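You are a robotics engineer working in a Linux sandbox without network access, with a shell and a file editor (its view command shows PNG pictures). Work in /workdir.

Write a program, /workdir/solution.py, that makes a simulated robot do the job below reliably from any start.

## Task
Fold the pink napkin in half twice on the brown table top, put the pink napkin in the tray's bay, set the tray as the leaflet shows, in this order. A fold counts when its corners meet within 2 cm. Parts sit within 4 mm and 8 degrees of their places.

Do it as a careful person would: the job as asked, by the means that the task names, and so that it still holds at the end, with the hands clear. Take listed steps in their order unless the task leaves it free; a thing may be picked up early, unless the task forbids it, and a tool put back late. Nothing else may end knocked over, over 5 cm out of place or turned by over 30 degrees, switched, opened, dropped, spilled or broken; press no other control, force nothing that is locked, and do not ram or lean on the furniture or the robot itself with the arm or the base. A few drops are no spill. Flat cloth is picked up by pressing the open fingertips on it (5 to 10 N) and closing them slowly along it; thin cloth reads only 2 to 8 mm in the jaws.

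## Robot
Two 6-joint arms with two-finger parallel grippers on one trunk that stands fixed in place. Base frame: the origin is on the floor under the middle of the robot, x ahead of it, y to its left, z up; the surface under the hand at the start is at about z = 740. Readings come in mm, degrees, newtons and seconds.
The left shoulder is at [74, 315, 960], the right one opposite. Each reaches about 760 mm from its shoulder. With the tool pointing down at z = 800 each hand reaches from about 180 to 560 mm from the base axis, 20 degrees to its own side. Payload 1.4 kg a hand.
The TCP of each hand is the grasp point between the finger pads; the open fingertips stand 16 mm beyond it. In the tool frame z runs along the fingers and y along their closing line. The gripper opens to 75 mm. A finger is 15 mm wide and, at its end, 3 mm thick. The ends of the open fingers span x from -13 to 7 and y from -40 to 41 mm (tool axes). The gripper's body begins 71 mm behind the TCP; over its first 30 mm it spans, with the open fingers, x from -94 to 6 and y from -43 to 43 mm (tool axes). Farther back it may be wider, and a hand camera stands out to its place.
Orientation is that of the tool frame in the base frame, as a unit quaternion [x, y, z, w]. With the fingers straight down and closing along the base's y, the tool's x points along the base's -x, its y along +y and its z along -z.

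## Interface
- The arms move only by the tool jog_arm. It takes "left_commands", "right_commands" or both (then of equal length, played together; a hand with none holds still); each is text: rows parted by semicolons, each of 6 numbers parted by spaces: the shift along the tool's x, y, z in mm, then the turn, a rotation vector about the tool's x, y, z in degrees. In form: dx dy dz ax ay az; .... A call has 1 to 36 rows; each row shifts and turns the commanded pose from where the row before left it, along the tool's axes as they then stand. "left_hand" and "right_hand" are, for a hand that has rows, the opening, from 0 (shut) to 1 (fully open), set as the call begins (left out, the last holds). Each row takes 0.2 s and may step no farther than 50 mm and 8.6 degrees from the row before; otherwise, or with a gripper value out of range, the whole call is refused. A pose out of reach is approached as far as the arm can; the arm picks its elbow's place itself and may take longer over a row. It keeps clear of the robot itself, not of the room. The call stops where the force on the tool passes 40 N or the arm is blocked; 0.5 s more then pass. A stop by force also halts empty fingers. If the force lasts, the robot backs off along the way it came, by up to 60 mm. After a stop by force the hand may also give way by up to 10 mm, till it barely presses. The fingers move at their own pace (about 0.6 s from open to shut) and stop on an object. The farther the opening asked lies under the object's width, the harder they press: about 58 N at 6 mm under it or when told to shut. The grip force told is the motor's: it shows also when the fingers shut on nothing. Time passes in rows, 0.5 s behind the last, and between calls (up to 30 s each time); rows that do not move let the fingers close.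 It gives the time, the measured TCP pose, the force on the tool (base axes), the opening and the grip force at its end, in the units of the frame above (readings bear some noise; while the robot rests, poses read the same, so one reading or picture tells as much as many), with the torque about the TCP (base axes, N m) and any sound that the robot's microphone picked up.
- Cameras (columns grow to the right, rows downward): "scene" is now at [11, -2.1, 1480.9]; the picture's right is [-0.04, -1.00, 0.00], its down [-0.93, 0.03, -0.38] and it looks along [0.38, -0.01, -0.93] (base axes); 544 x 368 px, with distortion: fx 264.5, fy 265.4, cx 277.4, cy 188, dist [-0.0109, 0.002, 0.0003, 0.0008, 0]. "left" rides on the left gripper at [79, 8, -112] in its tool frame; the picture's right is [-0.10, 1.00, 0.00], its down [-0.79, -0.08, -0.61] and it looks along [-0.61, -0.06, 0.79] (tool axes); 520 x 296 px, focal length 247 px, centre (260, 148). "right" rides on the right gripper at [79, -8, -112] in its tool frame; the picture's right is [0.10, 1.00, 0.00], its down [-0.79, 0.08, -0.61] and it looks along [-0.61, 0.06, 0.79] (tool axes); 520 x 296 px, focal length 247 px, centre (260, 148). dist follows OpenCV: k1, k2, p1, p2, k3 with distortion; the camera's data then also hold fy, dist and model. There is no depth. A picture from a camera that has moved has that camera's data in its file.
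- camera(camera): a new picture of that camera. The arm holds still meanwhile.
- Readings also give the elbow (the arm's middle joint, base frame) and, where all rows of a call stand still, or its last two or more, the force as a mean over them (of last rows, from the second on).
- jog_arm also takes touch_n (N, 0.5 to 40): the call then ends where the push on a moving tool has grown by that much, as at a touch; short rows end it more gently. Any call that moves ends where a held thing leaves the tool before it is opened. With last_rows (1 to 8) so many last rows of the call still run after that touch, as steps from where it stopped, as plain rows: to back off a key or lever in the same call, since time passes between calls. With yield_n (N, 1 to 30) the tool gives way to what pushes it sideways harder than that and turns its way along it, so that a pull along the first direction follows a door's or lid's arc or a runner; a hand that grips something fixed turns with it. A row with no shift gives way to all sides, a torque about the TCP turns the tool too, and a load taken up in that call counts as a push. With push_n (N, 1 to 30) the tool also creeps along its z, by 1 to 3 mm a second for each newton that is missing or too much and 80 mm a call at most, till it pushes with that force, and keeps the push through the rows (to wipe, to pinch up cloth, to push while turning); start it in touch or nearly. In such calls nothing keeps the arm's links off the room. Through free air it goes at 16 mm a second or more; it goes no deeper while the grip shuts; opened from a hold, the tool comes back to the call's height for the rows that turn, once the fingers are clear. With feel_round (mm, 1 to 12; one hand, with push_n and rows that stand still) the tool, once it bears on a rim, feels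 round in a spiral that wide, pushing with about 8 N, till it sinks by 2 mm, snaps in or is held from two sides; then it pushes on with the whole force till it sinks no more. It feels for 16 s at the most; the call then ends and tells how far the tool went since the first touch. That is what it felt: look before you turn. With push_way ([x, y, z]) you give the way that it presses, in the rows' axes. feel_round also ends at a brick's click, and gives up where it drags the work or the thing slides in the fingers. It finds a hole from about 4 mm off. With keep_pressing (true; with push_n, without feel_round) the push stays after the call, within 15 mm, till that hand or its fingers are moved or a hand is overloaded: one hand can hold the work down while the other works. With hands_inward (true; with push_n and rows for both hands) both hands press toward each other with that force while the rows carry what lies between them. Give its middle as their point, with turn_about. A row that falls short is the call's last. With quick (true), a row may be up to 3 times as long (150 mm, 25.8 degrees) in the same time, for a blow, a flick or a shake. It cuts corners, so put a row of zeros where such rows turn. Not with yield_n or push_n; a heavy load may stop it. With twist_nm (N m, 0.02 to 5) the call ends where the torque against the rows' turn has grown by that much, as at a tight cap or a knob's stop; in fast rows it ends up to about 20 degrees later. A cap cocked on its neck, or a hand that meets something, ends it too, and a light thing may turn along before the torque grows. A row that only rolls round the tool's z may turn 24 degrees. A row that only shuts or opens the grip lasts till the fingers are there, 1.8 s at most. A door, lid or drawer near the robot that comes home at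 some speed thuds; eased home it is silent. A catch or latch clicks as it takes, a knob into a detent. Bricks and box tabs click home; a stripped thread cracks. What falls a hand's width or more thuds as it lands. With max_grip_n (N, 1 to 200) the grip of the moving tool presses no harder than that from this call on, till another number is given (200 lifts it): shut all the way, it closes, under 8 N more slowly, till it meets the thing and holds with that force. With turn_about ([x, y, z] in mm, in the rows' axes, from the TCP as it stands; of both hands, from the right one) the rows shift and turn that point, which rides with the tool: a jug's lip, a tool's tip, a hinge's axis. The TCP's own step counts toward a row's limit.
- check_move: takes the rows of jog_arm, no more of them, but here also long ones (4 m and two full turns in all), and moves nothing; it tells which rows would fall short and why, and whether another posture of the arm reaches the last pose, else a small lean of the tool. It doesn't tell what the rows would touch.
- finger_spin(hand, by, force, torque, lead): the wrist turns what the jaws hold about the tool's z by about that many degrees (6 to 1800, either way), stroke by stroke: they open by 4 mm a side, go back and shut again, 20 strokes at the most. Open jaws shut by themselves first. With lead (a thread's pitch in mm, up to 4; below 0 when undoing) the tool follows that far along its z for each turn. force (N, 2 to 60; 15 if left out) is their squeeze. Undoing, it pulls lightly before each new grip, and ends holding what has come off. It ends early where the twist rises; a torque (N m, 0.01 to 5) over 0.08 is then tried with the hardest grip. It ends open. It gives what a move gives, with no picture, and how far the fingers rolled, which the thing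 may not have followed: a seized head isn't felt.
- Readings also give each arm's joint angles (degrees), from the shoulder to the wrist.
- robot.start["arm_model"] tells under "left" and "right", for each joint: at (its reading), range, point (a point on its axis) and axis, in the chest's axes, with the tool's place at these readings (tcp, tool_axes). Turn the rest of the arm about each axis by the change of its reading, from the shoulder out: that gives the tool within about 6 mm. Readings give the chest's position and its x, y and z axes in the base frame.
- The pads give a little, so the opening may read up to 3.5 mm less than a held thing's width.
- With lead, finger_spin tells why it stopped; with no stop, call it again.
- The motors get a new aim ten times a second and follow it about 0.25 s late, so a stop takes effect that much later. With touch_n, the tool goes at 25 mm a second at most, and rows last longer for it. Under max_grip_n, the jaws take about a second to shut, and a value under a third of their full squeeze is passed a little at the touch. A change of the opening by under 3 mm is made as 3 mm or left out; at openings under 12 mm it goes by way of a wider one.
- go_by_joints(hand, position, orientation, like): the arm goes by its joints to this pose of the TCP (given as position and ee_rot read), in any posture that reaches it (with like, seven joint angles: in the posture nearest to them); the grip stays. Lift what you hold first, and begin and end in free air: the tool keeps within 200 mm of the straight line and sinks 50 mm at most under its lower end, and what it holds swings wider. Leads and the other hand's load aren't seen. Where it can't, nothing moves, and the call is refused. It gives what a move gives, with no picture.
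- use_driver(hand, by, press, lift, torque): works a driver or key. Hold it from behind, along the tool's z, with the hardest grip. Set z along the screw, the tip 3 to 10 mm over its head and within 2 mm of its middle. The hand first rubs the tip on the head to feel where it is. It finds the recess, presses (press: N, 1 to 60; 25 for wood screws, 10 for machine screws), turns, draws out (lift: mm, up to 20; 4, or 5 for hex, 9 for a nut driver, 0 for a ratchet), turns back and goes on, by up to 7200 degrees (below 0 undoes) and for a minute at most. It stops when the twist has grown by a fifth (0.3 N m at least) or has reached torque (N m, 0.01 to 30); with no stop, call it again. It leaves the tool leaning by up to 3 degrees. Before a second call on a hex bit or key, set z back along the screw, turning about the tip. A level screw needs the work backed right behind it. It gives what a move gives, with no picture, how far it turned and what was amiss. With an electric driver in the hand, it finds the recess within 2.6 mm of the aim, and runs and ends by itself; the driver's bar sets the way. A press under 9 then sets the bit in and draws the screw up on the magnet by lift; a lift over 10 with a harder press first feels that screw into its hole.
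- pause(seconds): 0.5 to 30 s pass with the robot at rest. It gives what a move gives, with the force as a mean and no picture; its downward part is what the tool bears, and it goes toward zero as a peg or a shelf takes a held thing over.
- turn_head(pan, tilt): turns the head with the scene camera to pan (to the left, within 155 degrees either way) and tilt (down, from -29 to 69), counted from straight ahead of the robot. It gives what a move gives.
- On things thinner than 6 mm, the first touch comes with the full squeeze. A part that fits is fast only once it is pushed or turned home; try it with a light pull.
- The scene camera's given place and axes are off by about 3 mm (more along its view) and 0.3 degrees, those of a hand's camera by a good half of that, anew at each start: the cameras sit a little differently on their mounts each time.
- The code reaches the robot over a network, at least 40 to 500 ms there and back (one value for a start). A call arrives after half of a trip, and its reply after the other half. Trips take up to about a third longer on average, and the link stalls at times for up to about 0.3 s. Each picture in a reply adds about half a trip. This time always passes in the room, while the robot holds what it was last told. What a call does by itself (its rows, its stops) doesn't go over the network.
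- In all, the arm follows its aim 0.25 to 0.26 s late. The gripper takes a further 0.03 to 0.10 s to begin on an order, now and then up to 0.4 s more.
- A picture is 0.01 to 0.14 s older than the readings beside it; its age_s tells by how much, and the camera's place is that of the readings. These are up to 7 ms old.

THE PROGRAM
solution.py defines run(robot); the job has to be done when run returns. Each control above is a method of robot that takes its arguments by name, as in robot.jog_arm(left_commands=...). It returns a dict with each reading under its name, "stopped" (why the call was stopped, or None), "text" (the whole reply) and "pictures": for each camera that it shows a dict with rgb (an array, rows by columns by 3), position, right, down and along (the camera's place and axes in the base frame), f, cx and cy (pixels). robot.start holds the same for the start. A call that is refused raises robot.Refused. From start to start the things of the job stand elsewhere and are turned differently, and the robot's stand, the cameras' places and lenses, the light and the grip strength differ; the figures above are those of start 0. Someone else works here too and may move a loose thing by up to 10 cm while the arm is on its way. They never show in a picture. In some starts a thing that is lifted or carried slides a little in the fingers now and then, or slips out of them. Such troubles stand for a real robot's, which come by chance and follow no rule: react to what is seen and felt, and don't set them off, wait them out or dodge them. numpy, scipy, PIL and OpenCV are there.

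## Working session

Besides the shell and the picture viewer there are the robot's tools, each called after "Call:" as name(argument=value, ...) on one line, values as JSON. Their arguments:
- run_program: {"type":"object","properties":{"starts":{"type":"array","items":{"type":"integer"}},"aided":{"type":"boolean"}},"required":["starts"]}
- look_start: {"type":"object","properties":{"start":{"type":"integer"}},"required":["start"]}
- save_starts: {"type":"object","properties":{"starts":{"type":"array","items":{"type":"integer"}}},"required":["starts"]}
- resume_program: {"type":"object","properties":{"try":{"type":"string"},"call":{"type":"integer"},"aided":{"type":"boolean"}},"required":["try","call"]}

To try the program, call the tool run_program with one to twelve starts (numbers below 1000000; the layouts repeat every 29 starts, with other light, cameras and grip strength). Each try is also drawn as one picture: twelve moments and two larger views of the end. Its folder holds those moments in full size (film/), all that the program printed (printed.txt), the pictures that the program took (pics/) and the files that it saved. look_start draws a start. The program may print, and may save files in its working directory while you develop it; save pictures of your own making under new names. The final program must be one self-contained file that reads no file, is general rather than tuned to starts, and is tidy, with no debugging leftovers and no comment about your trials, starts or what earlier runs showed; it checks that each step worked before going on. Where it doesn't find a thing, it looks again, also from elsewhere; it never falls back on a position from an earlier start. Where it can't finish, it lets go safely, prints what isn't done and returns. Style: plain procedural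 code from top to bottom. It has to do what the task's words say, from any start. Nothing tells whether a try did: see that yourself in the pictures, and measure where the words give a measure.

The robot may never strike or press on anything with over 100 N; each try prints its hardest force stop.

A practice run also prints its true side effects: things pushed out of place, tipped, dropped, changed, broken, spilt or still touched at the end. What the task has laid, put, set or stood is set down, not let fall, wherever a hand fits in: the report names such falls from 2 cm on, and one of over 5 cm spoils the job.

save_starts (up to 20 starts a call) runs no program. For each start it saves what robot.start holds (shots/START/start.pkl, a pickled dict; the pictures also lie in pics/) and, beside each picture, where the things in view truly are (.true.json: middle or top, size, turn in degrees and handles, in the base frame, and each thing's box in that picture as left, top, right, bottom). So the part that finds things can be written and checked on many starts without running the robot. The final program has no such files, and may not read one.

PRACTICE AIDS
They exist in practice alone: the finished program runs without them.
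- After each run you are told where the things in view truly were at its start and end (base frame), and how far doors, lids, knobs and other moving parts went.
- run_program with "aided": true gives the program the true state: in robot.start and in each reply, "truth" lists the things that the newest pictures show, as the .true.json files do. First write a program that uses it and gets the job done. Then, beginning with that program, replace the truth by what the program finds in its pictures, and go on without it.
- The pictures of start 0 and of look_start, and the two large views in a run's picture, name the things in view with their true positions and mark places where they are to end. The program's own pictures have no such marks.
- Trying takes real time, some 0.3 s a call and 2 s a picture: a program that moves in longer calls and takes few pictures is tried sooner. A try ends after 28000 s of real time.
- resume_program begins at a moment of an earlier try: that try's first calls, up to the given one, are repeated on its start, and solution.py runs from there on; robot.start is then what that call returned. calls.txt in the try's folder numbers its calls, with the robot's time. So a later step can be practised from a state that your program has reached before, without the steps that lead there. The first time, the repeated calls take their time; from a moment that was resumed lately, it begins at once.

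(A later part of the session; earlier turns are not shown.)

Call:
run_program(starts=[145,148,160,159,167,146,171,150,152,173,155,164], aided=true)

```text
start 145: the program ran to its end; ended at 490 s after 185 calls; force stops 0; side effects: none; picture: runs/068_start145/film.png
truly, at the start (base frame, mm): pink napkin middle [425.0, 104.0, 740.0], its own corners [[260.0, 274.0, 741.0], [258.0, -50.0, 741.0], [581.0, -59.0, 742.0], [584.0, 265.0, 741.0]], 100% lying open; brown table top top [590.0, 100.0, 740.0], turned -90.0 degrees; tray's bay top [365.0, -225.0, 748.0], turned -90.0 degrees; toasting flute middle [416.0, 327.0, 799.0], turned -170.0 degrees; copper bottle sleeve middle [311.0, 423.0, 762.0], turned -159.0 degrees; slim vase middle [288.0, 340.0, 782.0], turned -84.0 degrees; toasting flute middle [604.0, 490.0, 799.0], turned 100.0 degrees; small sparkling wine bottle middle [603.0, 378.0, 832.0], turned 172.0 degrees; silk rose middle [280.0, 249.0, 750.0], turned 36.0 degrees; rose block middle [410.0, 485.0, 761.0], turned -90.0 degrees; oak toast tray middle [400.0, -225.0, 754.0], turned -90.0 degrees
truly, at the end (base frame, mm): pink napkin middle [366.0, -212.0, 753.0], its own corners [[436.0, -129.0, 750.0], [425.0, -130.0, 753.0], [445.0, -152.0, 749.0], [437.0, -137.0, 749.0]], 26% lying open; brown table top top [590.0, 100.0, 740.0], turned -90.0 degrees; tray's bay top [365.0, -225.0, 748.0], turned -90.0 degrees; toasting flute middle [416.0, 327.0, 799.0], turned -170.0 degrees; copper bottle sleeve middle [311.0, 423.0, 762.0], turned -159.0 degrees; slim vase middle [288.0, 340.0, 782.0], turned -84.0 degrees; toasting flute middle [604.0, 490.0, 799.0], turned 100.0 degrees; small sparkling wine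 bottle middle [603.0, 378.0, 832.0], turned 172.0 degrees; silk rose middle [504.0, 372.0, 749.0], turned 180.0 degrees; oak toast tray middle [400.0, -225.0, 754.0], turned -90.0 degrees; leaflet middle [774.0, 107.0, 873.0], turned -97.0 degrees; rose block middle [410.0, 485.0, 761.0], turned -90.0 degrees

start 148: the program ran to its end; ended at 835 s after 397 calls; force stops 1, the hardest at 40 N; side effects: none; picture: runs/068_start148/film.png
truly, at the start (base frame, mm): pink napkin middle [375.0, 54.0, 740.0], its own corners [[210.0, 224.0, 741.0], [208.0, -100.0, 741.0], [531.0, -109.0, 742.0], [534.0, 215.0, 741.0]], 100% lying open; brown table top top [540.0, 50.0, 740.0], turned -90.0 degrees; tray's bay top [315.0, -275.0, 748.0], turned -90.0 degrees; toasting flute middle [235.0, 391.0, 799.0], turned 139.0 degrees; copper bottle sleeve middle [239.0, 268.0, 762.0], turned 101.0 degrees; slim vase middle [344.0, 343.0, 782.0], turned -167.0 degrees; toasting flute middle [444.0, 355.0, 799.0], turned -42.0 degrees; small sparkling wine bottle middle [562.0, 297.0, 832.0], turned -130.0 degrees; silk rose middle [412.0, 253.0, 749.0], turned 100.0 degrees; rose block middle [360.0, 435.0, 761.0], turned -90.0 degrees; oak toast tray middle [350.0, -275.0, 754.0], turned -90.0 degrees; leaflet middle [696.0, 17.0, 873.0], turned -99.0 degrees
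truly, at the end (base frame, mm): pink napkin middle [376.0, -10.0, 748.0], its own corners [[483.0, -48.0, 742.0], [354.0, -41.0, 750.0], [490.0, -27.0, 741.0], [493.0, -23.0, 741.0]], 26% lying open; brown table top top [540.0, 50.0, 740.0], turned -90.0 degrees; tray's bay top [315.0, -274.0, 748.0], turned -90.0 degrees; toasting flute middle [235.0, 391.0, 799.0], turned 139.0 degrees; copper bottle sleeve middle [297.0, 545.0, 762.0], turned -159.0 degrees; slim vase middle [344.0, 343.0, 782.0], turned -167.0 degrees; toasting flute middle [444.0, 355.0, 799.0], turned -42.0 degrees; small sparkling wine bottle middle [571.0, 365.0, 832.0], turned -120.0 degrees; silk rose middle [491.0, 447.0, 749.0], turned 117.0 degrees; rose block middle [360.0, 435.0, 761.0], turned -90.0 degrees; oak toast tray middle [350.0, -274.0, 754.0], turned -90.0 degrees
A mishap: the fingers have missed the napkin.
A mishap: the fingers have missed the napkin.
A mishap: the fingers have missed the napkin.
A mishap: the fingers have missed the napkin.
A mishap: the fingers have missed the napkin.
A mishap: the fingers have missed the napkin.
Stopped, because the fingers have missed the napkin. Not done: put it in the bay, set the sleeve, set the bottle, set the vase, set the rose, set the flute, set the flute.

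start 160: the program ran to its end; ended at 254 s after 106 calls; force stops 0; side effects: none; picture: runs/068_start160/film.png
truly, at the start (base frame, mm): pink napkin middle [361.0, 5.0, 740.0], its own corners [[197.0, 175.0, 741.0], [194.0, -148.0, 741.0], [516.0, -157.0, 743.0], [520.0, 165.0, 741.0]], 100% lying open; brown table top top [540.0, 0.0, 740.0], turned -90.0 degrees; tray's bay top [315.0, -325.0, 748.0], turned -90.0 degrees; toasting flute middle [244.0, 355.0, 799.0], turned 104.0 degrees; copper bottle sleeve middle [554.0, 282.0, 762.0], turned -42.0 degrees; slim vase middle [324.0, 476.0, 782.0], turned 150.0 degrees; toasting flute middle [456.0, 219.0, 799.0], turned 84.0 degrees; small sparkling wine bottle middle [300.0, 249.0, 832.0], turned -19.0 degrees; silk rose middle [528.0, 417.0, 749.0], turned 31.0 degrees; oak toast tray middle [350.0, -325.0, 754.0], turned -90.0 degrees; rose block middle [360.0, 385.0, 761.0], turned -90.0 degrees
truly, at the end (base frame, mm): pink napkin middle [361.0, 5.0, 740.0], its own corners [[197.0, 175.0, 741.0], [194.0, -148.0, 741.0], [516.0, -157.0, 743.0], [520.0, 165.0, 741.0]], 100% lying open; brown table top top [540.0, 0.0, 740.0], turned -90.0 degrees; tray's bay top [315.0, -325.0, 748.0], turned -90.0 degrees; toasting flute middle [244.0, 355.0, 799.0], turned 104.0 degrees; copper bottle sleeve middle [554.0, 282.0, 762.0], turned -42.0 degrees; slim vase middle [324.0, 476.0, 782.0], turned 150.0 degrees; toasting flute middle [456.0, 219.0, 799.0], turned 84.0 degrees; small sparkling wine bottle middle [442.0, 320.0, 832.0], turned -9.0 degrees; silk rose middle [528.0, 417.0, 749.0], turned 31.0 degrees; rose block middle [360.0, 385.0, 761.0], turned -90.0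 degrees; oak toast tray middle [350.0, -325.0, 754.0], turned -90.0 degrees
A mishap: an edge of the napkin is not to be seen.
A mishap: an edge of the napkin is not to be seen.
A mishap: an edge of the napkin is not to be seen.
A mishap: an edge of the napkin is not to be seen.
A mishap: an edge of the napkin is not to be seen.
Stopped, because an edge of the napkin is not to be seen. Not done: turn the napkin over, fold it, fold it again, put it in the bay, set the sleeve, set the bottle, set the vase, set the rose, set the flute, set the flute.

start 159: the program ran to its end; ended at 428 s after 186 calls; force stops 0; side effects: none; picture: runs/068_start159/film.png
truly, at the start (base frame, mm): pink napkin middle [525.0, -96.0, 740.0], its own corners [[360.0, 74.0, 741.0], [358.0, -250.0, 741.0], [681.0, -259.0, 742.0], [684.0, 65.0, 741.0]], 100% lying open; brown table top top [690.0, -100.0, 740.0], turned -90.0 degrees; tray's bay top [465.0, -425.0, 748.0], turned -90.0 degrees; toasting flute middle [362.0, 231.0, 799.0], turned 100.0 degrees; copper bottle sleeve middle [398.0, 328.0, 762.0], turned -61.0 degrees; slim vase middle [658.0, 325.0, 782.0], turned 38.0 degrees; toasting flute middle [516.0, 144.0, 799.0], turned 151.0 degrees; small sparkling wine bottle middle [661.0, 153.0, 832.0], turned 83.0 degrees; silk rose middle [381.0, 156.0, 749.0], turned 83.0 degrees; rose block middle [510.0, 285.0, 761.0], turned -90.0 degrees; oak toast tray middle [500.0, -425.0, 754.0], turned -90.0 degrees
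truly, at the end (base frame, mm): pink napkin middle [455.0, -408.0, 752.0], its own corners [[561.0, -396.0, 753.0], [563.0, -419.0, 749.0], [563.0, -442.0, 749.0], [557.0, -397.0, 749.0]], 29% lying open; brown table top top [690.0, -100.0, 740.0], turned -90.0 degrees; tray's bay top [465.0, -425.0, 748.0], turned -90.0 degrees; copper bottle sleeve middle [398.0, 328.0, 762.0], turned -61.0 degrees; slim vase middle [658.0, 325.0, 782.0], turned 38.0 degrees; toasting flute middle [516.0, 144.0, 799.0], turned 151.0 degrees; small sparkling wine bottle middle [612.0, 204.0, 832.0], turned 83.0 degrees; silk rose middle [381.0, 156.0, 749.0], turned 83.0 degrees; oak toast tray middle [500.0, -425.0, 754.0], turned -90.0 degrees; rose block middle [510.0, 285.0, 761.0], turned -90.0 degrees

start 167: the program ran to its end; ended at 547 s after 239 calls; force stops 1, the hardest at 40 N; side effects: none; picture: runs/068_start167/film.png
truly, at the start (base frame, mm): pink napkin middle [525.0, 104.0, 740.0], its own corners [[360.0, 274.0, 741.0], [358.0, -50.0, 741.0], [681.0, -59.0, 742.0], [684.0, 265.0, 741.0]], 100% lying open; brown table top top [690.0, 100.0, 740.0], turned -90.0 degrees; tray's bay top [465.0, -225.0, 748.0], turned -90.0 degrees; toasting flute middle [565.0, 314.0, 799.0], turned -140.0 degrees; copper bottle sleeve middle [394.0, 404.0, 762.0], turned -71.0 degrees; slim vase middle [417.0, 502.0, 782.0], turned 147.0 degrees; toasting flute middle [630.0, 575.0, 799.0], turned 121.0 degrees; small sparkling wine bottle middle [733.0, 363.0, 832.0], turned 40.0 degrees; silk rose middle [448.0, 301.0, 750.0], turned 40.0 degrees; rose block middle [510.0, 485.0, 761.0], turned -90.0 degrees; oak toast tray middle [500.0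, -225.0, 754.0], turned -90.0 degrees
truly, at the end (base frame, mm): pink napkin middle [469.0, -223.0, 753.0], its own corners [[544.0, -153.0, 750.0], [539.0, -131.0, 749.0], [545.0, -152.0, 753.0], [541.0, -151.0, 749.0]], 26% lying open; brown table top top [690.0, 100.0, 740.0], turned -90.0 degrees; tray's bay top [465.0, -225.0, 748.0], turned -90.0 degrees; toasting flute middle [568.0, 386.0, 799.0], turned -130.0 degrees; copper bottle sleeve middle [394.0, 404.0, 762.0], turned -71.0 degrees; slim vase middle [417.0, 502.0, 782.0], turned 147.0 degrees; toasting flute middle [630.0, 575.0, 799.0], turned 121.0 degrees; small sparkling wine bottle middle [733.0, 363.0, 832.0], turned 40.0 degrees; silk rose middle [646.0, 439.0, 749.0], turned 115.0 degrees; oak toast tray middle [500.0, -225.0, 754.0], turned -90.0 degrees; rose block middle [510.0, 485.0, 761.0], turned -90.0 degrees; leaflet middle [836.0, -55.0, 873.0], turned -86.0 degrees
A mishap: the left hand finds no way.

start 146: the program ran to its end; ended at 580 s after 263 calls; force stops 0; side effects: none; picture: runs/068_start146/film.png
truly, at the start (base frame, mm): pink napkin middle [391.0, -7.0, 740.0], its own corners [[236.0, 171.0, 741.0], [216.0, -152.0, 741.0], [538.0, -177.0, 742.0], [556.0, 145.0, 746.0]], 100% lying open; brown table top top [540.0, 0.0, 740.0], turned -90.0 degrees; tray's bay top [315.0, -325.0, 748.0], turned -90.0 degrees; toasting flute middle [230.0, 414.0, 799.0], turned 43.0 degrees; copper bottle sleeve middle [201.0, 209.0, 762.0], turned -179.0 degrees; slim vase middle [594.0, 345.0, 782.0], turned -37.0 degrees; toasting flute middle [472.0, 445.0, 799.0], turned 22.0 degrees; small sparkling wine bottle middle [278.0, 215.0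, 832.0], turned -94.0 degrees; silk rose middle [205.0, 303.0, 749.0], turned 112.0 degrees; rose block middle [360.0, 385.0, 761.0], turned -90.0 degrees; oak toast tray middle [350.0, -325.0, 754.0], turned -90.0 degrees; leaflet middle [654.0, 77.0, 873.0], turned -88.0 degrees
truly, at the end (base frame, mm): pink napkin middle [318.0, -330.0, 753.0], its own corners [[391.0, -248.0, 750.0], [375.0, -249.0, 751.0], [401.0, -272.0, 750.0], [395.0, -244.0, 749.0]], 27% lying open; brown table top top [540.0, 0.0, 740.0], turned -90.0 degrees; tray's bay top [315.0, -325.0, 748.0], turned -90.0 degrees; toasting flute middle [230.0, 414.0, 799.0], turned 43.0 degrees; copper bottle sleeve middle [305.0, 509.0, 762.0], turned -149.0 degrees; slim vase middle [594.0, 345.0, 782.0], turned -37.0 degrees; toasting flute middle [472.0, 445.0, 799.0], turned 22.0 degrees; small sparkling wine bottle middle [450.0, 310.0, 832.0], turned -74.0 degrees; silk rose middle [205.0, 303.0, 749.0], turned 112.0 degrees; oak toast tray middle [350.0, -325.0, 754.0], turned -90.0 degrees; leaflet middle [654.0, 77.0, 873.0], turned -88.0 degrees; rose block middle [360.0, 385.0, 761.0], turned -90.0 degrees
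A mishap: the fingers have missed the napkin.
A mishap: the fingers have missed the napkin.

start 171: the program ran to its end; ended at 426 s after 192 calls; force stops 0; side effects: none; picture: runs/068_start171/film.png
truly, at the start (base frame, mm): pink napkin middle [473.0, -55.0, 740.0], its own corners [[309.0, 115.0, 741.0], [306.0, -209.0, 741.0], [628.0, -217.0, 743.0], [632.0, 106.0, 741.0]], 100% lying open; brown table top top [590.0, -50.0, 740.0], turned -90.0 degrees; tray's bay top [365.0, -375.0, 748.0], turned -90.0 degrees; toasting flute middle [490.0, 415.0, 799.0], turned 177.0 degrees; copper bottle sleeve middle [342.0, 199.0, 762.0], turned 178.0 degrees; slim vase middle [276.0, 203.0, 782.0], turned 176.0 degrees; toasting flute middle [659.0, 191.0, 799.0], turned 166.0 degrees; small sparkling wine bottle middle [444.0, 197.0, 832.0], turned 34.0 degrees; silk rose middle [613.0, 298.0, 749.0], turned 149.0 degrees; rose block middle [410.0, 335.0, 761.0], turned -90.0 degrees; oak toast tray middle [400.0, -375.0, 754.0], turned -90.0 degrees
truly, at the end (base frame, mm): pink napkin middle [366.0, -350.0, 753.0], its own corners [[464.0, -337.0, 771.0], [464.0, -345.0, 771.0], [466.0, -358.0, 771.0], [463.0, -337.0, 760.0]], 27% lying open; brown table top top [590.0, -50.0, 740.0], turned -90.0 degrees; tray's bay top [365.0, -375.0, 748.0], turned -90.0 degrees; toasting flute middle [490.0, 415.0, 799.0], turned 177.0 degrees; copper bottle sleeve middle [342.0, 199.0, 762.0], turned 178.0 degrees; slim vase middle [276.0, 203.0, 782.0], turned 176.0 degrees; toasting flute middle [659.0, 191.0, 799.0], turned 166.0 degrees; small sparkling wine bottle middle [513.0, 290.0, 832.0], turned 54.0 degrees; silk rose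 middle [613.0, 298.0, 749.0], turned 149.0 degrees; oak toast tray middle [400.0, -375.0, 754.0], turned -90.0 degrees; leaflet middle [789.0, -187.0, 873.0], turned -99.0 degrees; rose block middle [410.0, 335.0, 761.0], turned -90.0 degrees

start 150: the program ran to its end; ended at 654 s after 288 calls; force stops 0; side effects: none; picture: runs/068_start150/film.png
truly, at the start (base frame, mm): pink napkin middle [391.0, -55.0, 740.0], its own corners [[217.0, 105.0, 741.0], [234.0, -218.0, 741.0], [556.0, -207.0, 743.0], [540.0, 115.0, 741.0]], 100% lying open; brown table top top [590.0, -50.0, 740.0], turned -90.0 degrees; tray's bay top [365.0, -375.0, 748.0], turned -90.0 degrees; toasting flute middle [672.0, 218.0, 799.0], turned -177.0 degrees; copper bottle sleeve middle [336.0, 234.0, 762.0], turned 98.0 degrees; slim vase middle [275.0, 311.0, 782.0], turned -14.0 degrees; toasting flute middle [586.0, 163.0, 799.0], turned -61.0 degrees; small sparkling wine bottle middle [424.0, 164.0, 832.0], turned 5.0 degrees; silk rose middle [277.0, 407.0, 749.0], turned 123.0 degrees; rose block middle [410.0, 335.0, 761.0], turned -90.0 degrees; oak toast tray middle [400.0, -375.0, 754.0], turned -90.0 degrees
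truly, at the end (base frame, mm): pink napkin middle [353.0, -413.0, 755.0], its own corners [[353.0, -325.0, 751.0], [277.0, -398.0, 755.0], [435.0, -337.0, 750.0], [450.0, -326.0, 749.0]], 28% lying open; brown table top top [590.0, -50.0, 740.0], turned -90.0 degrees; tray's bay top [365.0, -375.0, 748.0], turned -90.0 degrees; toasting flute middle [672.0, 218.0, 799.0], turned -177.0 degrees; copper bottle sleeve middle [336.0, 234.0, 762.0], turned 98.0 degrees; slim vase middle [275.0, 311.0, 782.0], turned -14.0 degrees; toasting flute middle [562.0, 236.0, 799.0], turned -42.0 degrees; small sparkling wine bottle middle [536.0, 351.0, 832.0], turned 36.0 degrees; oak toast tray middle [400.0, -375.0, 754.0], turned -90.0 degrees; rose block middle [410.0, 335.0, 761.0], turned -90.0 degrees; leaflet middle [778.0, -114.0, 873.0], turned -109.0 degrees
A mishap: the fingers have missed the napkin.
A mishap: the fingers have missed the napkin.

start 152: the program ran to its end; ended at 509 s after 232 calls; force stops 0; side effects: none; picture: runs/068_start152/film.png
truly, at the start (base frame, mm): pink napkin middle [506.0, 103.0, 740.0], its own corners [[336.0, 267.0, 741.0], [344.0, -56.0, 741.0], [666.0, -54.0, 743.0], [660.0, 268.0, 741.0]], 100% lying open; brown table top top [640.0, 100.0, 740.0], turned -90.0 degrees; tray's bay top [415.0, -225.0, 748.0], turned -90.0 degrees; toasting flute middle [369.0, 297.0, 799.0], turned -90.0 degrees; copper bottle sleeve middle [347.0, 378.0, 762.0], turned 32.0 degrees; slim vase middle [565.0, 308.0, 782.0], turned -173.0 degrees; toasting flute middle [349.0, 572.0, 799.0], turned -71.0 degrees; small sparkling wine bottle middle [493.0, 328.0, 832.0], turned 60.0 degrees; silk rose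 middle [616.0, 484.0, 749.0], turned -143.0 degrees; rose block middle [460.0, 485.0, 761.0], turned -90.0 degrees; oak toast tray middle [450.0, -225.0, 754.0], turned -90.0 degrees
truly, at the end (base frame, mm): pink napkin middle [429.0, -213.0, 752.0], its own corners [[504.0, -135.0, 750.0], [513.0, -143.0, 755.0], [513.0, -167.0, 768.0], [509.0, -145.0, 749.0]], 28% lying open; brown table top top [640.0, 100.0, 740.0], turned -90.0 degrees; tray's bay top [415.0, -225.0, 748.0], turned -90.0 degrees; toasting flute middle [564.0, 420.0, 799.0], turned -49.0 degrees; copper bottle sleeve middle [347.0, 378.0, 762.0], turned 32.0 degrees; slim vase middle [540.0, 622.0, 782.0], turned 100.0 degrees; toasting flute middle [349.0, 572.0, 799.0], turned -71.0 degrees; small sparkling wine bottle middle [351.0, 477.0, 832.0], turned 90.0 degrees; silk rose middle [616.0, 484.0, 749.0], turned -143.0 degrees; oak toast tray middle [450.0, -225.0, 754.0], turned -90.0 degrees; rose block middle [460.0, 485.0, 761.0], turned -90.0 degrees; leaflet middle [830.0, 121.0, 873.0], turned -77.0 degrees

start 173: the program ran to its end; ended at 537 s after 244 calls; force stops 0; side effects: none; picture: runs/068_start173/film.png
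truly, at the start (base frame, mm): pink napkin middle [525.0, 54.0, 740.0], its own corners [[360.0, 224.0, 741.0], [358.0, -100.0, 741.0], [681.0, -109.0, 742.0], [684.0, 215.0, 741.0]], 100% lying open; brown table top top [690.0, 50.0, 740.0], turned -90.0 degrees; tray's bay top [465.0, -275.0, 748.0], turned -90.0 degrees; toasting flute middle [417.0, 344.0, 799.0], turned -91.0 degrees; copper bottle sleeve middle [434.0, 274.0, 762.0], turned -180.0 degrees; slim vase middle [411.0, 470.0, 782.0], turned 0.0 degrees; toasting flute middle [557.0, 300.0, 799.0], turned 33.0 degrees; small sparkling wine bottle middle [672.0, 304.0, 832.0], turned 148.0 degrees; silk rose middle [499.0, 189.0, 750.0], turned 112.0 degrees; rose block middle [510.0, 435.0, 761.0], turned -90.0 degrees; oak toast tray middle [500.0, -275.0, 754.0], turned -90.0 degrees
truly, at the end (base frame, mm): pink napkin middle [460.0, -276.0, 752.0], its own corners [[530.0, -193.0, 749.0], [525.0, -193.0, 750.0], [529.0, -197.0, 751.0], [532.0, -194.0, 749.0]], 26% lying open; brown table top top [690.0, 50.0, 740.0], turned -90.0 degrees; tray's bay top [465.0, -275.0, 748.0], turned -90.0 degrees; toasting flute middle [417.0, 344.0, 799.0], turned -91.0 degrees; copper bottle sleeve middle [431.0, 569.0, 762.0], turned -80.0 degrees; toasting flute middle [557.0, 300.0, 799.0], turned 33.0 degrees; small sparkling wine bottle middle [617.0, 399.0, 832.0], turned 159.0 degrees; silk rose middle [541.0, 539.0, 749.0], turned 87.0 degrees; oak toast tray middle [500.0, -275.0, 754.0], turned -90.0 degrees; rose block middle [510.0, 435.0, 761.0], turned -90.0 degrees

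start 155: the program ran to its end; ended at 805 s after 339 calls; force stops 0; side effects: none; picture: runs/068_start155/film.png
truly, at the start (base frame, mm): pink napkin middle [475.0, -96.0, 740.0], its own corners [[310.0, 74.0, 741.0], [308.0, -250.0, 741.0], [631.0, -259.0, 742.0], [634.0, 65.0, 741.0]], 100% lying open; brown table top top [640.0, -100.0, 740.0], turned -90.0 degrees; tray's bay top [415.0, -425.0, 748.0], turned -90.0 degrees; toasting flute middle [511.0, 198.0, 799.0], turned -103.0 degrees; copper bottle sleeve middle [699.0, 171.0, 762.0], turned -114.0 degrees; slim vase middle [486.0, 107.0, 782.0], turned 174.0 degrees; toasting flute middle [684.0, 60.0, 799.0], turned -78.0 degrees; small sparkling wine bottle middle [356.0, 279.0, 832.0], turned 28.0 degrees; silk rose middle [343.0, 94.0, 750.0], turned -152.0 degrees; rose block middle [460.0, 285.0, 761.0], turned -90.0 degrees; oak toast tray middle [450.0, -425.0, 754.0], turned -90.0 degrees
truly, at the end (base frame, mm): pink napkin middle [423.0, -432.0, 751.0], its own corners [[492.0, -335.0, 750.0], [511.0, -377.0, 749.0], [511.0, -389.0, 749.0], [491.0, -341.0, 749.0]], 30% lying open; brown table top top [640.0, -100.0, 740.0], turned -90.0 degrees; tray's bay top [415.0, -425.0, 748.0], turned -90.0 degrees; toasting flute middle [510.0, 195.0, 799.0], turned -102.0 degrees; copper bottle sleeve middle [699.0, 171.0, 762.0], turned -114.0 degrees; toasting flute middle [534.0, 267.0, 762.0], turned -50.0 degrees; small sparkling wine bottle middle [356.0, 279.0, 832.0], turned 28.0 degrees; silk rose middle [419.0, 196.0, 749.0], turned 153.0 degrees; oak toast tray middle [450.0, -425.0, 754.0], turned -90.0 degrees; rose block middle [459.0, 286.0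, 761.0], turned -90.0 degrees; leaflet middle [802.0, -222.0, 873.0], turned -101.0 degrees
A mishap: the flute has slipped out.
A mishap: the vase has slipped out.
A mishap: the fingers have missed the napkin.
A mishap: the fingers have missed the napkin.
A mishap: the fingers have missed the napkin.

start 164: the program ran to its end; ended at 406 s after 159 calls; force stops 0; side effects: none; picture: runs/068_start164/film.png
truly, at the start (base frame, mm): pink napkin middle [399.0, -110.0, 740.0], its own corners [[238.0, 63.0, 741.0], [229.0, -260.0, 741.0], [551.0, -275.0, 742.0], [561.0, 47.0, 741.0]], 100% lying open; brown table top top [590.0, -100.0, 740.0], turned -90.0 degrees; tray's bay top [365.0, -425.0, 748.0], turned -90.0 degrees; toasting flute middle [309.0, 113.0, 799.0], turned 35.0 degrees; copper bottle sleeve middle [695.0, 143.0, 762.0], turned -71.0 degrees; slim vase middle [494.0, 233.0, 782.0], turned 52.0 degrees; toasting flute middle [458.0, 368.0, 799.0], turned -93.0 degrees; small sparkling wine bottle middle [363.0, 192.0, 832.0], turned 88.0 degrees; silk rose middle [379.0, 351.0, 750.0], turned 76.0 degrees; rose block middle [388.0, 309.0, 761.0], turned -87.0 degrees; oak toast tray middle [400.0, -425.0, 754.0], turned -90.0 degrees
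truly, at the end (base frame, mm): pink napkin middle [374.0, -428.0, 752.0], its own corners [[463.0, -348.0, 751.0], [455.0, -370.0, 751.0], [453.0, -376.0, 752.0], [459.0, -353.0, 749.0]], 28% lying open; brown table top top [590.0, -100.0, 740.0], turned -90.0 degrees; tray's bay top [365.0, -425.0, 748.0], turned -90.0 degrees; toasting flute middle [309.0, 113.0, 799.0], turned 35.0 degrees; copper bottle sleeve middle [695.0, 143.0, 762.0], turned -71.0 degrees; slim vase middle [494.0, 233.0, 782.0], turned 52.0 degrees; toasting flute middle [458.0, 368.0, 799.0], turned -93.0 degrees; small sparkling wine bottle middle [363.0, 192.0, 832.0], turned 88.0 degrees; oak toast tray middle [400.0, -425.0, 754.0], turned -90.0 degrees; rose block middle [388.0, 309.0, 761.0], turned -87.0 degrees; leaflet middle [786.0, -233.0, 873.0], turned -89.0 degrees
```

```bash
cd /workdir/runs; for d in 068_*; do echo == $d; grep -E "NAP[234]| lay .* 30 |landed|tips|alone|opened|MISHAP|STOPPED|SHORT|EXC" $d/dbg.txt | cut -d' ' -f3- | sed -E 's/ +/ /g; s/\[ /[/g; s/top [0-9.]+ \[.*//' | cut -c1-130; done
```

```text
== 068_start145
lay [380.2 122.4 -0.4] [-6 0] 30 220.0
NAP2 c0 [524 296 742] c3 [-1 -5 -1] c1 [3 -317 0] c2-c1 [-2 -11 1] 
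landed c0 [515 164 742] x [0 -1 -8 -2] y [0 -38 -43 -6] z [0 34 41 -1] MAX 59.9 
tips -21,-37,11 -118,-47,29 var (0, 0, 1)
alone c0 [521 164 742] x [0 -3 -11 -2] y [0 -38 -43 -7] z [0 35 41 -1] MAX 60.4 
SHORT ['right hand out of reach, approached as far as the arm can: row 4 (row 4: the arm would meet the other arm; short by 4.0 mm
NAP3 c0 [521 164 742] x [0 -6 -4 -1] y [0 -35 -33 -7] z [0 31 40 -1] MAX 52.0 
NAP4 c0 [436 -129 750] x [0 -11 9 1] y [0 -1 -23 -8] z [0 3 -1 -1] MAX 30.0 
== 068_start146
MISHAP the fingers have missed the napkin
lay [385.3 44.6 0. ] [0 0] 30 173.7
MISHAP the fingers have missed the napkin
lay [385.6 45.4 0. ] [0 0] 30 173.4
NAP2 c0 [494 215 742] c3 [7 -8 -1] c1 [8 -318 0] c2-c1 [9 -13 0] 
landed c0 [486 85 742] x [0 -13 -5 9] y [0 -40 -42 -7] z [0 24 35 -1] MAX 54.9 
tips -5,-32,9 -115,-43,26 var (0, 1, 0)
alone c0 [491 89 742] x [0 -13 -5 8] y [0 -40 -42 -7] z [0 25 36 -1] MAX 55.5 
NAP3 c0 [491 89 742] x [0 -23 3 8] y [0 15 0 -7] z [0 -1 0 -1] MAX 38.0 
NAP4 c0 [391 -248 750] x [0 -16 10 4] y [0 -1 -24 4] z [0 1 0 -1] MAX 34.7 
== 068_start148
lay [382.9 83. -6. ] [0 0] 30 208.1
MISHAP the fingers have missed the napkin
lay [380.6 75.1 -1.4] [0 0] 30 210.4
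NAP2 c0 [546 219 742] c3 [-15 24 -1] c1 [-54 -306 2] c2-c1 [36 10 -1] 
STOPPED stopped in row 8 (left hand): the force on the tool passed its limit at 40 N (the readings are from after the stop); the c
landed c0 [527 87 742] c3 [-13 24 -1] c1 [-80 -81 11] c2-c1 [68 69 27] 
tips -30,-8,15 -150,-18,24 var (0, 1, 1)
alone c0 [527 87 742] c3 [-12 24 -1] c1 [-79 -79 10] c2-c1 [70 69 29] 
SHORT ['right hand out of reach, approached as far as the arm can: row 1 (row 1: the arm would meet the other arm; short by 16.0 m
NAP3 c0 [527 87 742] c3 [-13 24 -1] c1 [-80 -81 11] c2-c1 [75 87 19] 
MISHAP the fingers have missed the napkin
MISHAP the fingers have missed the napkin
MISHAP the fingers have missed the napkin
MISHAP the fingers have missed the napkin
MISHAP the fingers have missed the napkin
== 068_start150
lay [378.8 -39. 3.1] [0 0] 30 220.0
MISHAP the fingers have missed the napkin
lay [378.3 -41.3 4.5] [0 0] 30 220.0
MISHAP the fingers have missed the napkin
lay [378.6 -38.4 3.7] [0 0] 30 220.0
NAP2 c0 [408 117 741] c3 [94 11 0] c1 [-19 -314 2] c2-c1 [136 7 -1] 
landed c0 [400 77 741] c3 [95 4 0] c1 [-69 -72 18] c2-c1 [161 46 20] 
tips 81,-20,17 -38,-46,25 var (1, 1, 0)
alone c0 [401 78 741] c3 [95 4 0] c1 [-71 -72 13] c2-c1 [163 46 25] 
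SHORT ['right hand out of reach, approached as far as the arm can: row 1 (row 1: the arm would meet the other arm; short by 4.0 mm
opened c0 [401 78 741] c3 [94 3 0] c1 [-73 -73 10] c2-c1 [159 75 15] 
SHORT ['right hand out of reach, approached as far as the arm can: row 1 (row 1: the arm would meet the other arm; short by 9.0 mm
NAP3 c0 [401 78 741] c3 [95 3 0] c1 [-73 -73 10] c2-c1 [159 74 15] 
NAP4 c0 [353 -325 751] c3 [97 -1 -2] c1 [-76 -73 4] c2-c1 [158 61 -5] 
== 068_start152
lay [381.9 137.4 -4. ] [0 0] 30 220.0
NAP2 c0 [534 295 742] c3 [5 -5 -1] c1 [-12 -317 0] c2-c1 [-1 -11 1] 
landed c0 [521 172 741] x [0 4 -1 5] y [0 -45 -51 -7] z [0 37 45 0] MAX 68.0 
tips -26,-39,16 -125,-44,28 var (0, 0, 1)
alone c0 [521 173 742] x [0 5 0 5] y [0 -47 -52 -8] z [0 36 44 -1] MAX 68.1 
NAP3 c0 [521 173 741] x [0 10 12 5] y [0 -7 -12 -8] z [0 0 2 0] MAX 17.1 
NAP4 c0 [504 -135 750] x [0 9 9 5] y [0 -8 -32 -10] z [0 5 18 -1] MAX 37.8 
== 068_start155
STOPPED stopped in row 24 (left hand): the held thing left the tool; the commanded pose is now the measured one {}
MISHAP the flute has slipped out
STOPPED stopped in row 4 (left hand): the held thing left the tool; the commanded pose is now the measured one {}
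MISHAP the vase has slipped out
lay [379.8 -80.2 0.6] [0 0] 30 220.0
NAP2 c0 [529 84 742] c3 [-2 -5 -1] c1 [1 -318 0] c2-c1 [-3 -9 1] 
MISHAP the fingers have missed the napkin
MISHAP the fingers have missed the napkin
MISHAP the fingers have missed the napkin
landed c0 [517 54 742] x [0 18 13 -1] y [0 -50 -54 -7] z [0 34 37 -1] MAX 66.7 
tips -19,-45,12 -129,-60,17 var (1, 0, 1)
alone c0 [519 54 742] x [0 18 12 -1] y [0 -50 -53 -7] z [0 34 37 -1] MAX 65.7 
SHORT ['right hand out of reach, approached as far as the arm can: row 1 (row 1: the arm would meet the other arm; short by 8.0 mm
opened c0 [519 54 742] x [0 15 13 -1] y [0 -21 -26 -7] z [0 23 22 -1] MAX 36.5 
SHORT ['right hand out of reach, approached as far as the arm can: row 1 (row 1: the arm would meet the other arm; short by 20.0 m
NAP3 c0 [519 54 742] x [0 15 13 -1] y [0 -21 -26 -7] z [0 23 22 -1] MAX 36.5 
NAP4 c0 [492 -335 750] x [0 19 19 -1] y [0 -42 -54 -6] z [0 -1 -1 -1] MAX 57.3 
== 068_start159
lay [381.2 -67.3 -2.5] [0 0] 30 220.0
NAP2 c0 [536 90 744] c3 [3 -5 -3] c1 [-17 -318 -1] c2-c1 [0 -10 -1] 
landed c0 [527 42 746] x [0 -6 -10 2] y [0 -25 -29 -5] z [0 22 31 -5] MAX 44.9 
tips -28,-21,13 -137,-32,22 var (1, 1, 1)
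alone c0 [531 46 746] x [0 -1 -5 2] y [0 -26 -30 -5] z [0 24 32 -5] MAX 45.2 
SHORT ['right hand out of reach, approached as far as the arm can: row 1 (row 1: the arm would meet the other arm; short by 6.0 mm
opened c0 [531 46 745] x [0 -3 3 2] y [0 -5 -6 -5] z [0 27 26 -4] MAX 31.4 
SHORT ['right hand out of reach, approached as far as the arm can: row 1 (row 1: the arm would meet the other arm; short by 21.0 m
NAP3 c0 [531 46 745] x [0 -3 3 2] y [0 -5 -6 -5] z [0 27 26 -4] MAX 31.4 
NAP4 c0 [561 -396 753] x [0 2 2 -4] y [0 -23 -46 -1] z [0 -4 -4 -4] MAX 46.2 
== 068_start160
MISHAP an edge of the napkin is not to be seen
MISHAP an edge of the napkin is not to be seen
MISHAP an edge of the napkin is not to be seen
MISHAP an edge of the napkin is not to be seen
MISHAP an edge of the napkin is not to be seen
== 068_start164
NAP2 c0 [525 78 742] c3 [-2 -5 -1] c1 [7 -318 0] c2-c1 [-3 -7 0] 
SHORT ["left hand out of reach, approached as far as the arm can: row 12 (row 12: the arm would meet the robot's body; short by 10
SHORT ["left hand out of reach, approached as far as the arm can: row 12 (row 12: the arm would meet the robot's body; short by 10
landed c0 [525 33 742] x [0 -10 -17 -3] y [0 -58 -61 -5] z [0 58 62 -1] MAX 88.6 
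tips -23,-54,42 -135,-69,40 var (1, 1, 1)
SHORT ["left hand out of reach, approached as far as the arm can: row 1 (row 1: the arm would meet the robot's body; short by 26.0
alone c0 [525 33 742] x [0 -10 -17 -3] y [0 -58 -61 -5] z [0 58 62 -1] MAX 88.6 
SHORT ['right hand out of reach, approached as far as the arm can: row 1 (row 1: the arm would meet the other arm; short by 17.0 m
SHORT ['right hand out of reach, approached as far as the arm can: row 1 (row 1: the arm would meet the other arm; short by 8.0 mm
opened c0 [525 33 742] x [0 -6 -8 -3] y [0 -9 -15 -5] z [0 1 2 -1] MAX 17.1 
SHORT ['right hand out of reach, approached as far as the arm can: row 1 (row 1: the arm would meet the other arm; short by 7.0 mm
NAP3 c0 [525 33 742] x [0 -6 -8 -3] y [0 -9 -15 -5] z [0 1 2 -1] MAX 17.1 
NAP4 c0 [463 -348 751] x [0 -8 -10 -4] y [0 -22 -28 -5] z [0 0 1 -2] MAX 29.7 
== 068_start167
MISHAP the left hand finds no way
lay [380. 126.8 0. ] [0 10] 30 220.0
NAP2 c0 [527 289 742] c3 [-2 -4 -1] c1 [2 -317 0] c2-c1 [-4 -9 0] 
STOPPED stopped in row 8 (left hand): the force on the tool passed its limit at 40 N (the readings are from after the stop); the c
landed c0 [514 159 742] x [0 -3 -12 -3] y [0 -38 -43 -9] z [0 38 42 -1] MAX 61.3 
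tips -31,-32,9 -123,-40,26 var (0, 0, 0)
alone c0 [519 160 742] x [0 -3 -12 -3] y [0 -37 -42 -10] z [0 40 43 -1] MAX 61.3 
NAP3 c0 [519 160 742] x [0 -1 -1 -3] y [0 2 0 -10] z [0 2 5 -1] MAX 12.5 
NAP4 c0 [544 -153 750] x [0 -5 1 -3] y [0 22 1 2] z [0 -1 3 -1] MAX 22.6 
== 068_start171
lay [380.3 -29.7 -0.7] [0 0] 30 220.0
NAP2 c0 [527 131 742] c3 [2 -5 -1] c1 [-1 -316 0] c2-c1 [-2 -11 1] 
landed c0 [515 86 742] x [0 -6 -9 3] y [0 -37 -42 -5] z [0 33 42 -1] MAX 60.1 
tips -34,-33,16 -134,-46,26 var (1, 0, 0)
alone c0 [516 89 742] x [0 -3 -6 3] y [0 -38 -43 -6] z [0 35 42 -1] MAX 60.4 
SHORT ['right hand out of reach, approached as far as the arm can: row 1 (row 1: the arm would meet the other arm; short by 9.0 mm
opened c0 [519 85 742] x [0 -4 -2 2] y [0 -12 -14 -5] z [0 26 27 -1] MAX 30.5 
SHORT ['right hand out of reach, approached as far as the arm can: row 1 (row 1: the arm would meet the other arm; short by 23.0 m
NAP3 c0 [519 85 742] x [0 -4 -2 2] y [0 -12 -14 -5] z [0 26 27 -1] MAX 30.5 
NAP4 c0 [464 -337 771] x [0 0 2 -1] y [0 -8 -21 0] z [0 0 0 -11] MAX 23.9 
== 068_start173
lay [378.6 54.2 4.2] [0 0] 30 220.0
NAP2 c0 [505 238 741] c3 [1 -3 0] c1 [27 -315 1] c2-c1 [1 -10 0] 
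landed c0 [503 103 741] x [0 -2 -5 2] y [0 -30 -34 -3] z [0 28 36 0] MAX 49.8 
tips -18,-36,12 -128,-60,27 var (0, 1, 1)
alone c0 [507 107 742] x [0 -2 -6 2] y [0 -31 -36 -4] z [0 28 36 -1] MAX 51.3 
NAP3 c0 [508 108 742] x [0 -8 -3 2] y [0 5 3 -4] z [0 1 3 -1] MAX 13.6 
NAP4 c0 [530 -193 749] x [0 -5 -1 2] y [0 0 -4 -1] z [0 1 2 0] MAX 7.1 
```

```bash
cd /workdir/dev; ls; ls *.md ../*.md 2>/dev/null; cd ../runs; for s in 146 148 150; do echo == $s; grep -E " line | lay |pinched|hang|laid|NAP[12]|MISHAP" 068_start$s/dbg.txt | cut -c1-150 | head -20; done
```

```text
a.py
b.py
boxcal.py
build.sh
cal.pkl
cal.py
cal2.py
data.py
devwrap.py
e1.py
e2.py
e3.py
e4.py
e5.py
e6.py
e7.py
ef.py
exp.sh
g_left.png
g_right.png
head.py
ins.sh
kin.py
kin0.py
lg.py
lib.py
m.png
mont.py
none.py
off.py
old_40_napkin.py
ortho.py
params.py
partsdev.py
pick.py
see.sh
src
src_065
src_066
t.py
t10.py
t11.py
t12.py
t13.py
t14.py
t2.py
t3.py
t4.py
t5.py
t6.py
t7.py
t8.py
t9.py
t_cal.py
t_cal2.py
t_gap.py
t_k.py
t_k2.py
tab.py
x1.py
x10.py
x10h.py
x11.py
x12.py
x13.py
x14.py
x15.py
x16.py
x16h.py
x17.py
x18.py
x19.py
x2.py
x20.py
x21.py
x21h.py
x22h.py
x23h.py
x24.py
x25.py
x26.py
x27.py
x3.py
x30.py
x31.py
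x32.py
x33.py
x4.py
x5.py
x6.py
x7.py
x8.py
x9.py
== 146
#103 t214 line [276.3   6.1  -3.7] 317.3
#103 t214 lay [520.   -1.6   0. ] [0 0] 0 -301.0
#117 t242 pinched c0 [270 170 741] c3 [268  -3   0] c1 [ -43 -318    0] c2-c1 [321  -8   1] top 30.0 [1.9, 0.0]
#117 t242 MISHAP the fingers have missed the napkin
#130 t266 line [284.6   5.   -3.2] 310.0
#130 t266 lay [520.1  -0.1  -3.2] [0 0] 0 -301.0
#141 t292 pinched c0 [270 165 741] c3 [237  10   0] c1 [ -21 -320    0] c2-c1 [283   8   1] top 32.0 [2.4, 1.9]
#143 t301 hang c0 [247 174 970] c3 [ -39  -20 -185] c1 [ -39 -310    5] c2-c1 [  24   28 -223] top 286.0 [2.4, 1.9]
#144 t308 laid c0 [504 162 741] c3 [-180   21    2] c1 [ -22 -320    0] c2-c1 [-210   35    0] top 34.0 [2.4, 1.9]
#146 t312 NAP1 c0 [504 159 741] c3 [-180   24    2] c1 [ -22 -317    0] c2-c1 [-210   35    0] top 25.0 [16.5, 15.9]
#152 t326 line [459.2   7.3  -9.9] 315.9 depth 265.4
#152 t326 lay [385.3  44.6   0. ] [0 0] 30 173.7
#170 t362 pinched c0 [492 162 743] c3 [-139   25    1] c1 [  10 -319   -2] c2-c1 [-208   27    0] top 22.0 [2.4, 0.0]
#170 t362 MISHAP the fingers have missed the napkin
#183 t386 line [482.6   4.3  -9.8] 319.9 depth 261.7
#183 t386 lay [385.6  45.4   0. ] [0 0] 30 173.4
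#198 t420 pinched c0 [507 158 747] c3 [-141   19   -4] c1 [ -15 -311   -4] c2-c1 [-168   11   -2] top 19.0 [2.2, 1.9]
#199 t425 hang c0 [573 206 779] c3 [-19 -10 -10] c1 [  15 -314   29] c2-c1 [-32 -18 -27] top 190.0 [2.2, 1.9]
#200 t432 laid c0 [509 208 742] c3 [ 6 -9 -1] c1 [  -7 -318    0] c2-c1 [  8 -14   0] top 28.0 [2.2, 1.9]
#202 t437 NAP2 c0 [494 215 742] c3 [ 7 -8 -1] c1 [   8 -318    0] c2-c1 [  9 -13   0] top 26.0 [16.2, 15.9]
== 148
#130 t248 line [257.7  58.2  -1.3] 315.8
#130 t248 lay [519.9  52.3  -1.3] [0 0] 0 -301.0
#148 t284 pinched c0 [233 222 741] c3 [277  -3   0] c1 [   2 -320    0] c2-c1 [275  -7   1] top 29.0 [1.7, 2.3]
#150 t293 hang c0 [243 218 958] c3 [  21   -1 -189] c1 [ -16 -311   11] c2-c1 [  10   13 -225] top 279.0 [1.7, 2.3]
#151 t300 laid c0 [490 213 741] c3 [-178   20    0] c1 [   1 -320    0] c2-c1 [-217   19    0] top 28.0 [1.7, 2.3]
#153 t304 NAP1 c0 [489 210 741] c3 [-178   23    0] c1 [  -1 -317    0] c2-c1 [-214   19    0] top 17.0 [15.7, 16.2]
#159 t317 line [449.1  51.9  -6. ] 313.4 depth 258.1
#159 t317 lay [382.9  83.   -6. ] [0 0] 30 208.1
#177 t352 pinched c0 [478 208 742] c3 [-176   13   -1] c1 [  -5 -318   -1] c2-c1 [-181    7    0] top 27.0 [0.0, 2.3]
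#177 t352 MISHAP the fingers have missed the napkin
#190 t376 line [453.9  49.3  -1.4] 313.5 depth 238.9
#190 t376 lay [380.6  75.1  -1.4] [0 0] 30 210.4
#202 t406 pinched c0 [468 208 751] c3 [-128   16  -10] c1 [  -4 -315   -9] c2-c1 [-148    9   -1] top 31.0 [1.4, 2.6]
#203 t411 hang c0 [604 207 765] c3 [-28  16  11] c1 [ -23 -294   43] c2-c1 [ -1   0 -38] top 187.0 [1.4, 2.6]
#204 t418 laid c0 [541 219 742] c3 [-16  24  -1] c1 [ -47 -307    2] c2-c1 [36  9 -1] top 26.0 [1.4, 2.6]
#206 t423 NAP2 c0 [546 219 742] c3 [-15  24  -1] c1 [ -54 -306    2] c2-c1 [36 10 -1] top 24.0 [15.4, 15.7]
#265 t545 MISHAP the fingers have missed the napkin
#294 t594 MISHAP the fingers have missed the napkin
#326 t680 MISHAP the fingers have missed the napkin
#354 t728 MISHAP the fingers have missed the napkin
== 150
#109 t224 line [281.2 -54.5   2.8] 320.3
#109 t224 lay [520.1 -50.9   2.8] [0 0] 0 -301.0
#122 t257 pinched c0 [253 103 741] c3 [266  11   0] c1 [   5 -319    0] c2-c1 [278   8   2] top 37.0 [1.9, 2.2]
#124 t266 hang c0 [209  90 970] c3 [  23   -7 -221] c1 [  28 -312    2] c2-c1 [   6   -7 -222] top 280.0 [1.9, 2.2]
#125 t273 laid c0 [481 109 741] c3 [-222  -14    0] c1 [   9 -321    1] c2-c1 [-219  -14   -1] top 27.0 [1.9, 2.2]
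#127 t278 NAP1 c0 [476 106 741] c3 [-217  -11    0] c1 [  13 -318    1] c2-c1 [-219  -14   -1] top 15.0 [16.0, 16.3]
#133 t290 line [430.5 -60.2   3.1] 324.3 depth 271.0
#133 t290 lay [378.8 -39.    3.1] [0 0] 30 220.0
#151 t328 pinched c0 [487 102 741] c3 [-214   -9    0] c1 [ -12 -318    1] c2-c1 [-182  -14   -1] top 25.0 [0.0, 2.2]
#151 t328 MISHAP the fingers have missed the napkin
#164 t352 line [449.6 -59.7   4.5] 325.4 depth 263.9
#164 t352 lay [378.3 -41.3   4.5] [0 0] 30 220.0
#177 t386 pinched c0 [471 106 741] c3 [-178   -8    0] c1 [  -6 -319    1] c2-c1 [-159  -12   -1] top 27.0 [2.2, 0.0]
#177 t386 MISHAP the fingers have missed the napkin
#198 t430 line [464.3 -56.9   3.7] 315.8 depth 232.4
#198 t430 lay [378.6 -38.4   3.7] [0 0] 30 220.0
#214 t483 pinched c0 [454 101 741] c3 [-139   -2    0] c1 [  12 -316   16] c2-c1 [-143   -9  -16] top 30.0 [2.2, 3.0]
#215 t489 hang c0 [597 131 889] c3 [ -34    4 -111] c1 [   3 -314   32] c2-c1 [ -22   -3 -147] top 190.0 [2.2, 3.0]
#216 t496 laid c0 [402 114 742] c3 [100  13  -1] c1 [ -17 -314   11] c2-c1 [141   9 -11] top 25.0 [2.2, 3.0]
#218 t501 NAP2 c0 [408 117 741] c3 [94 11  0] c1 [ -19 -314    2] c2-c1 [136   7  -1] top 18.0 [16.3, 16.2]
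```

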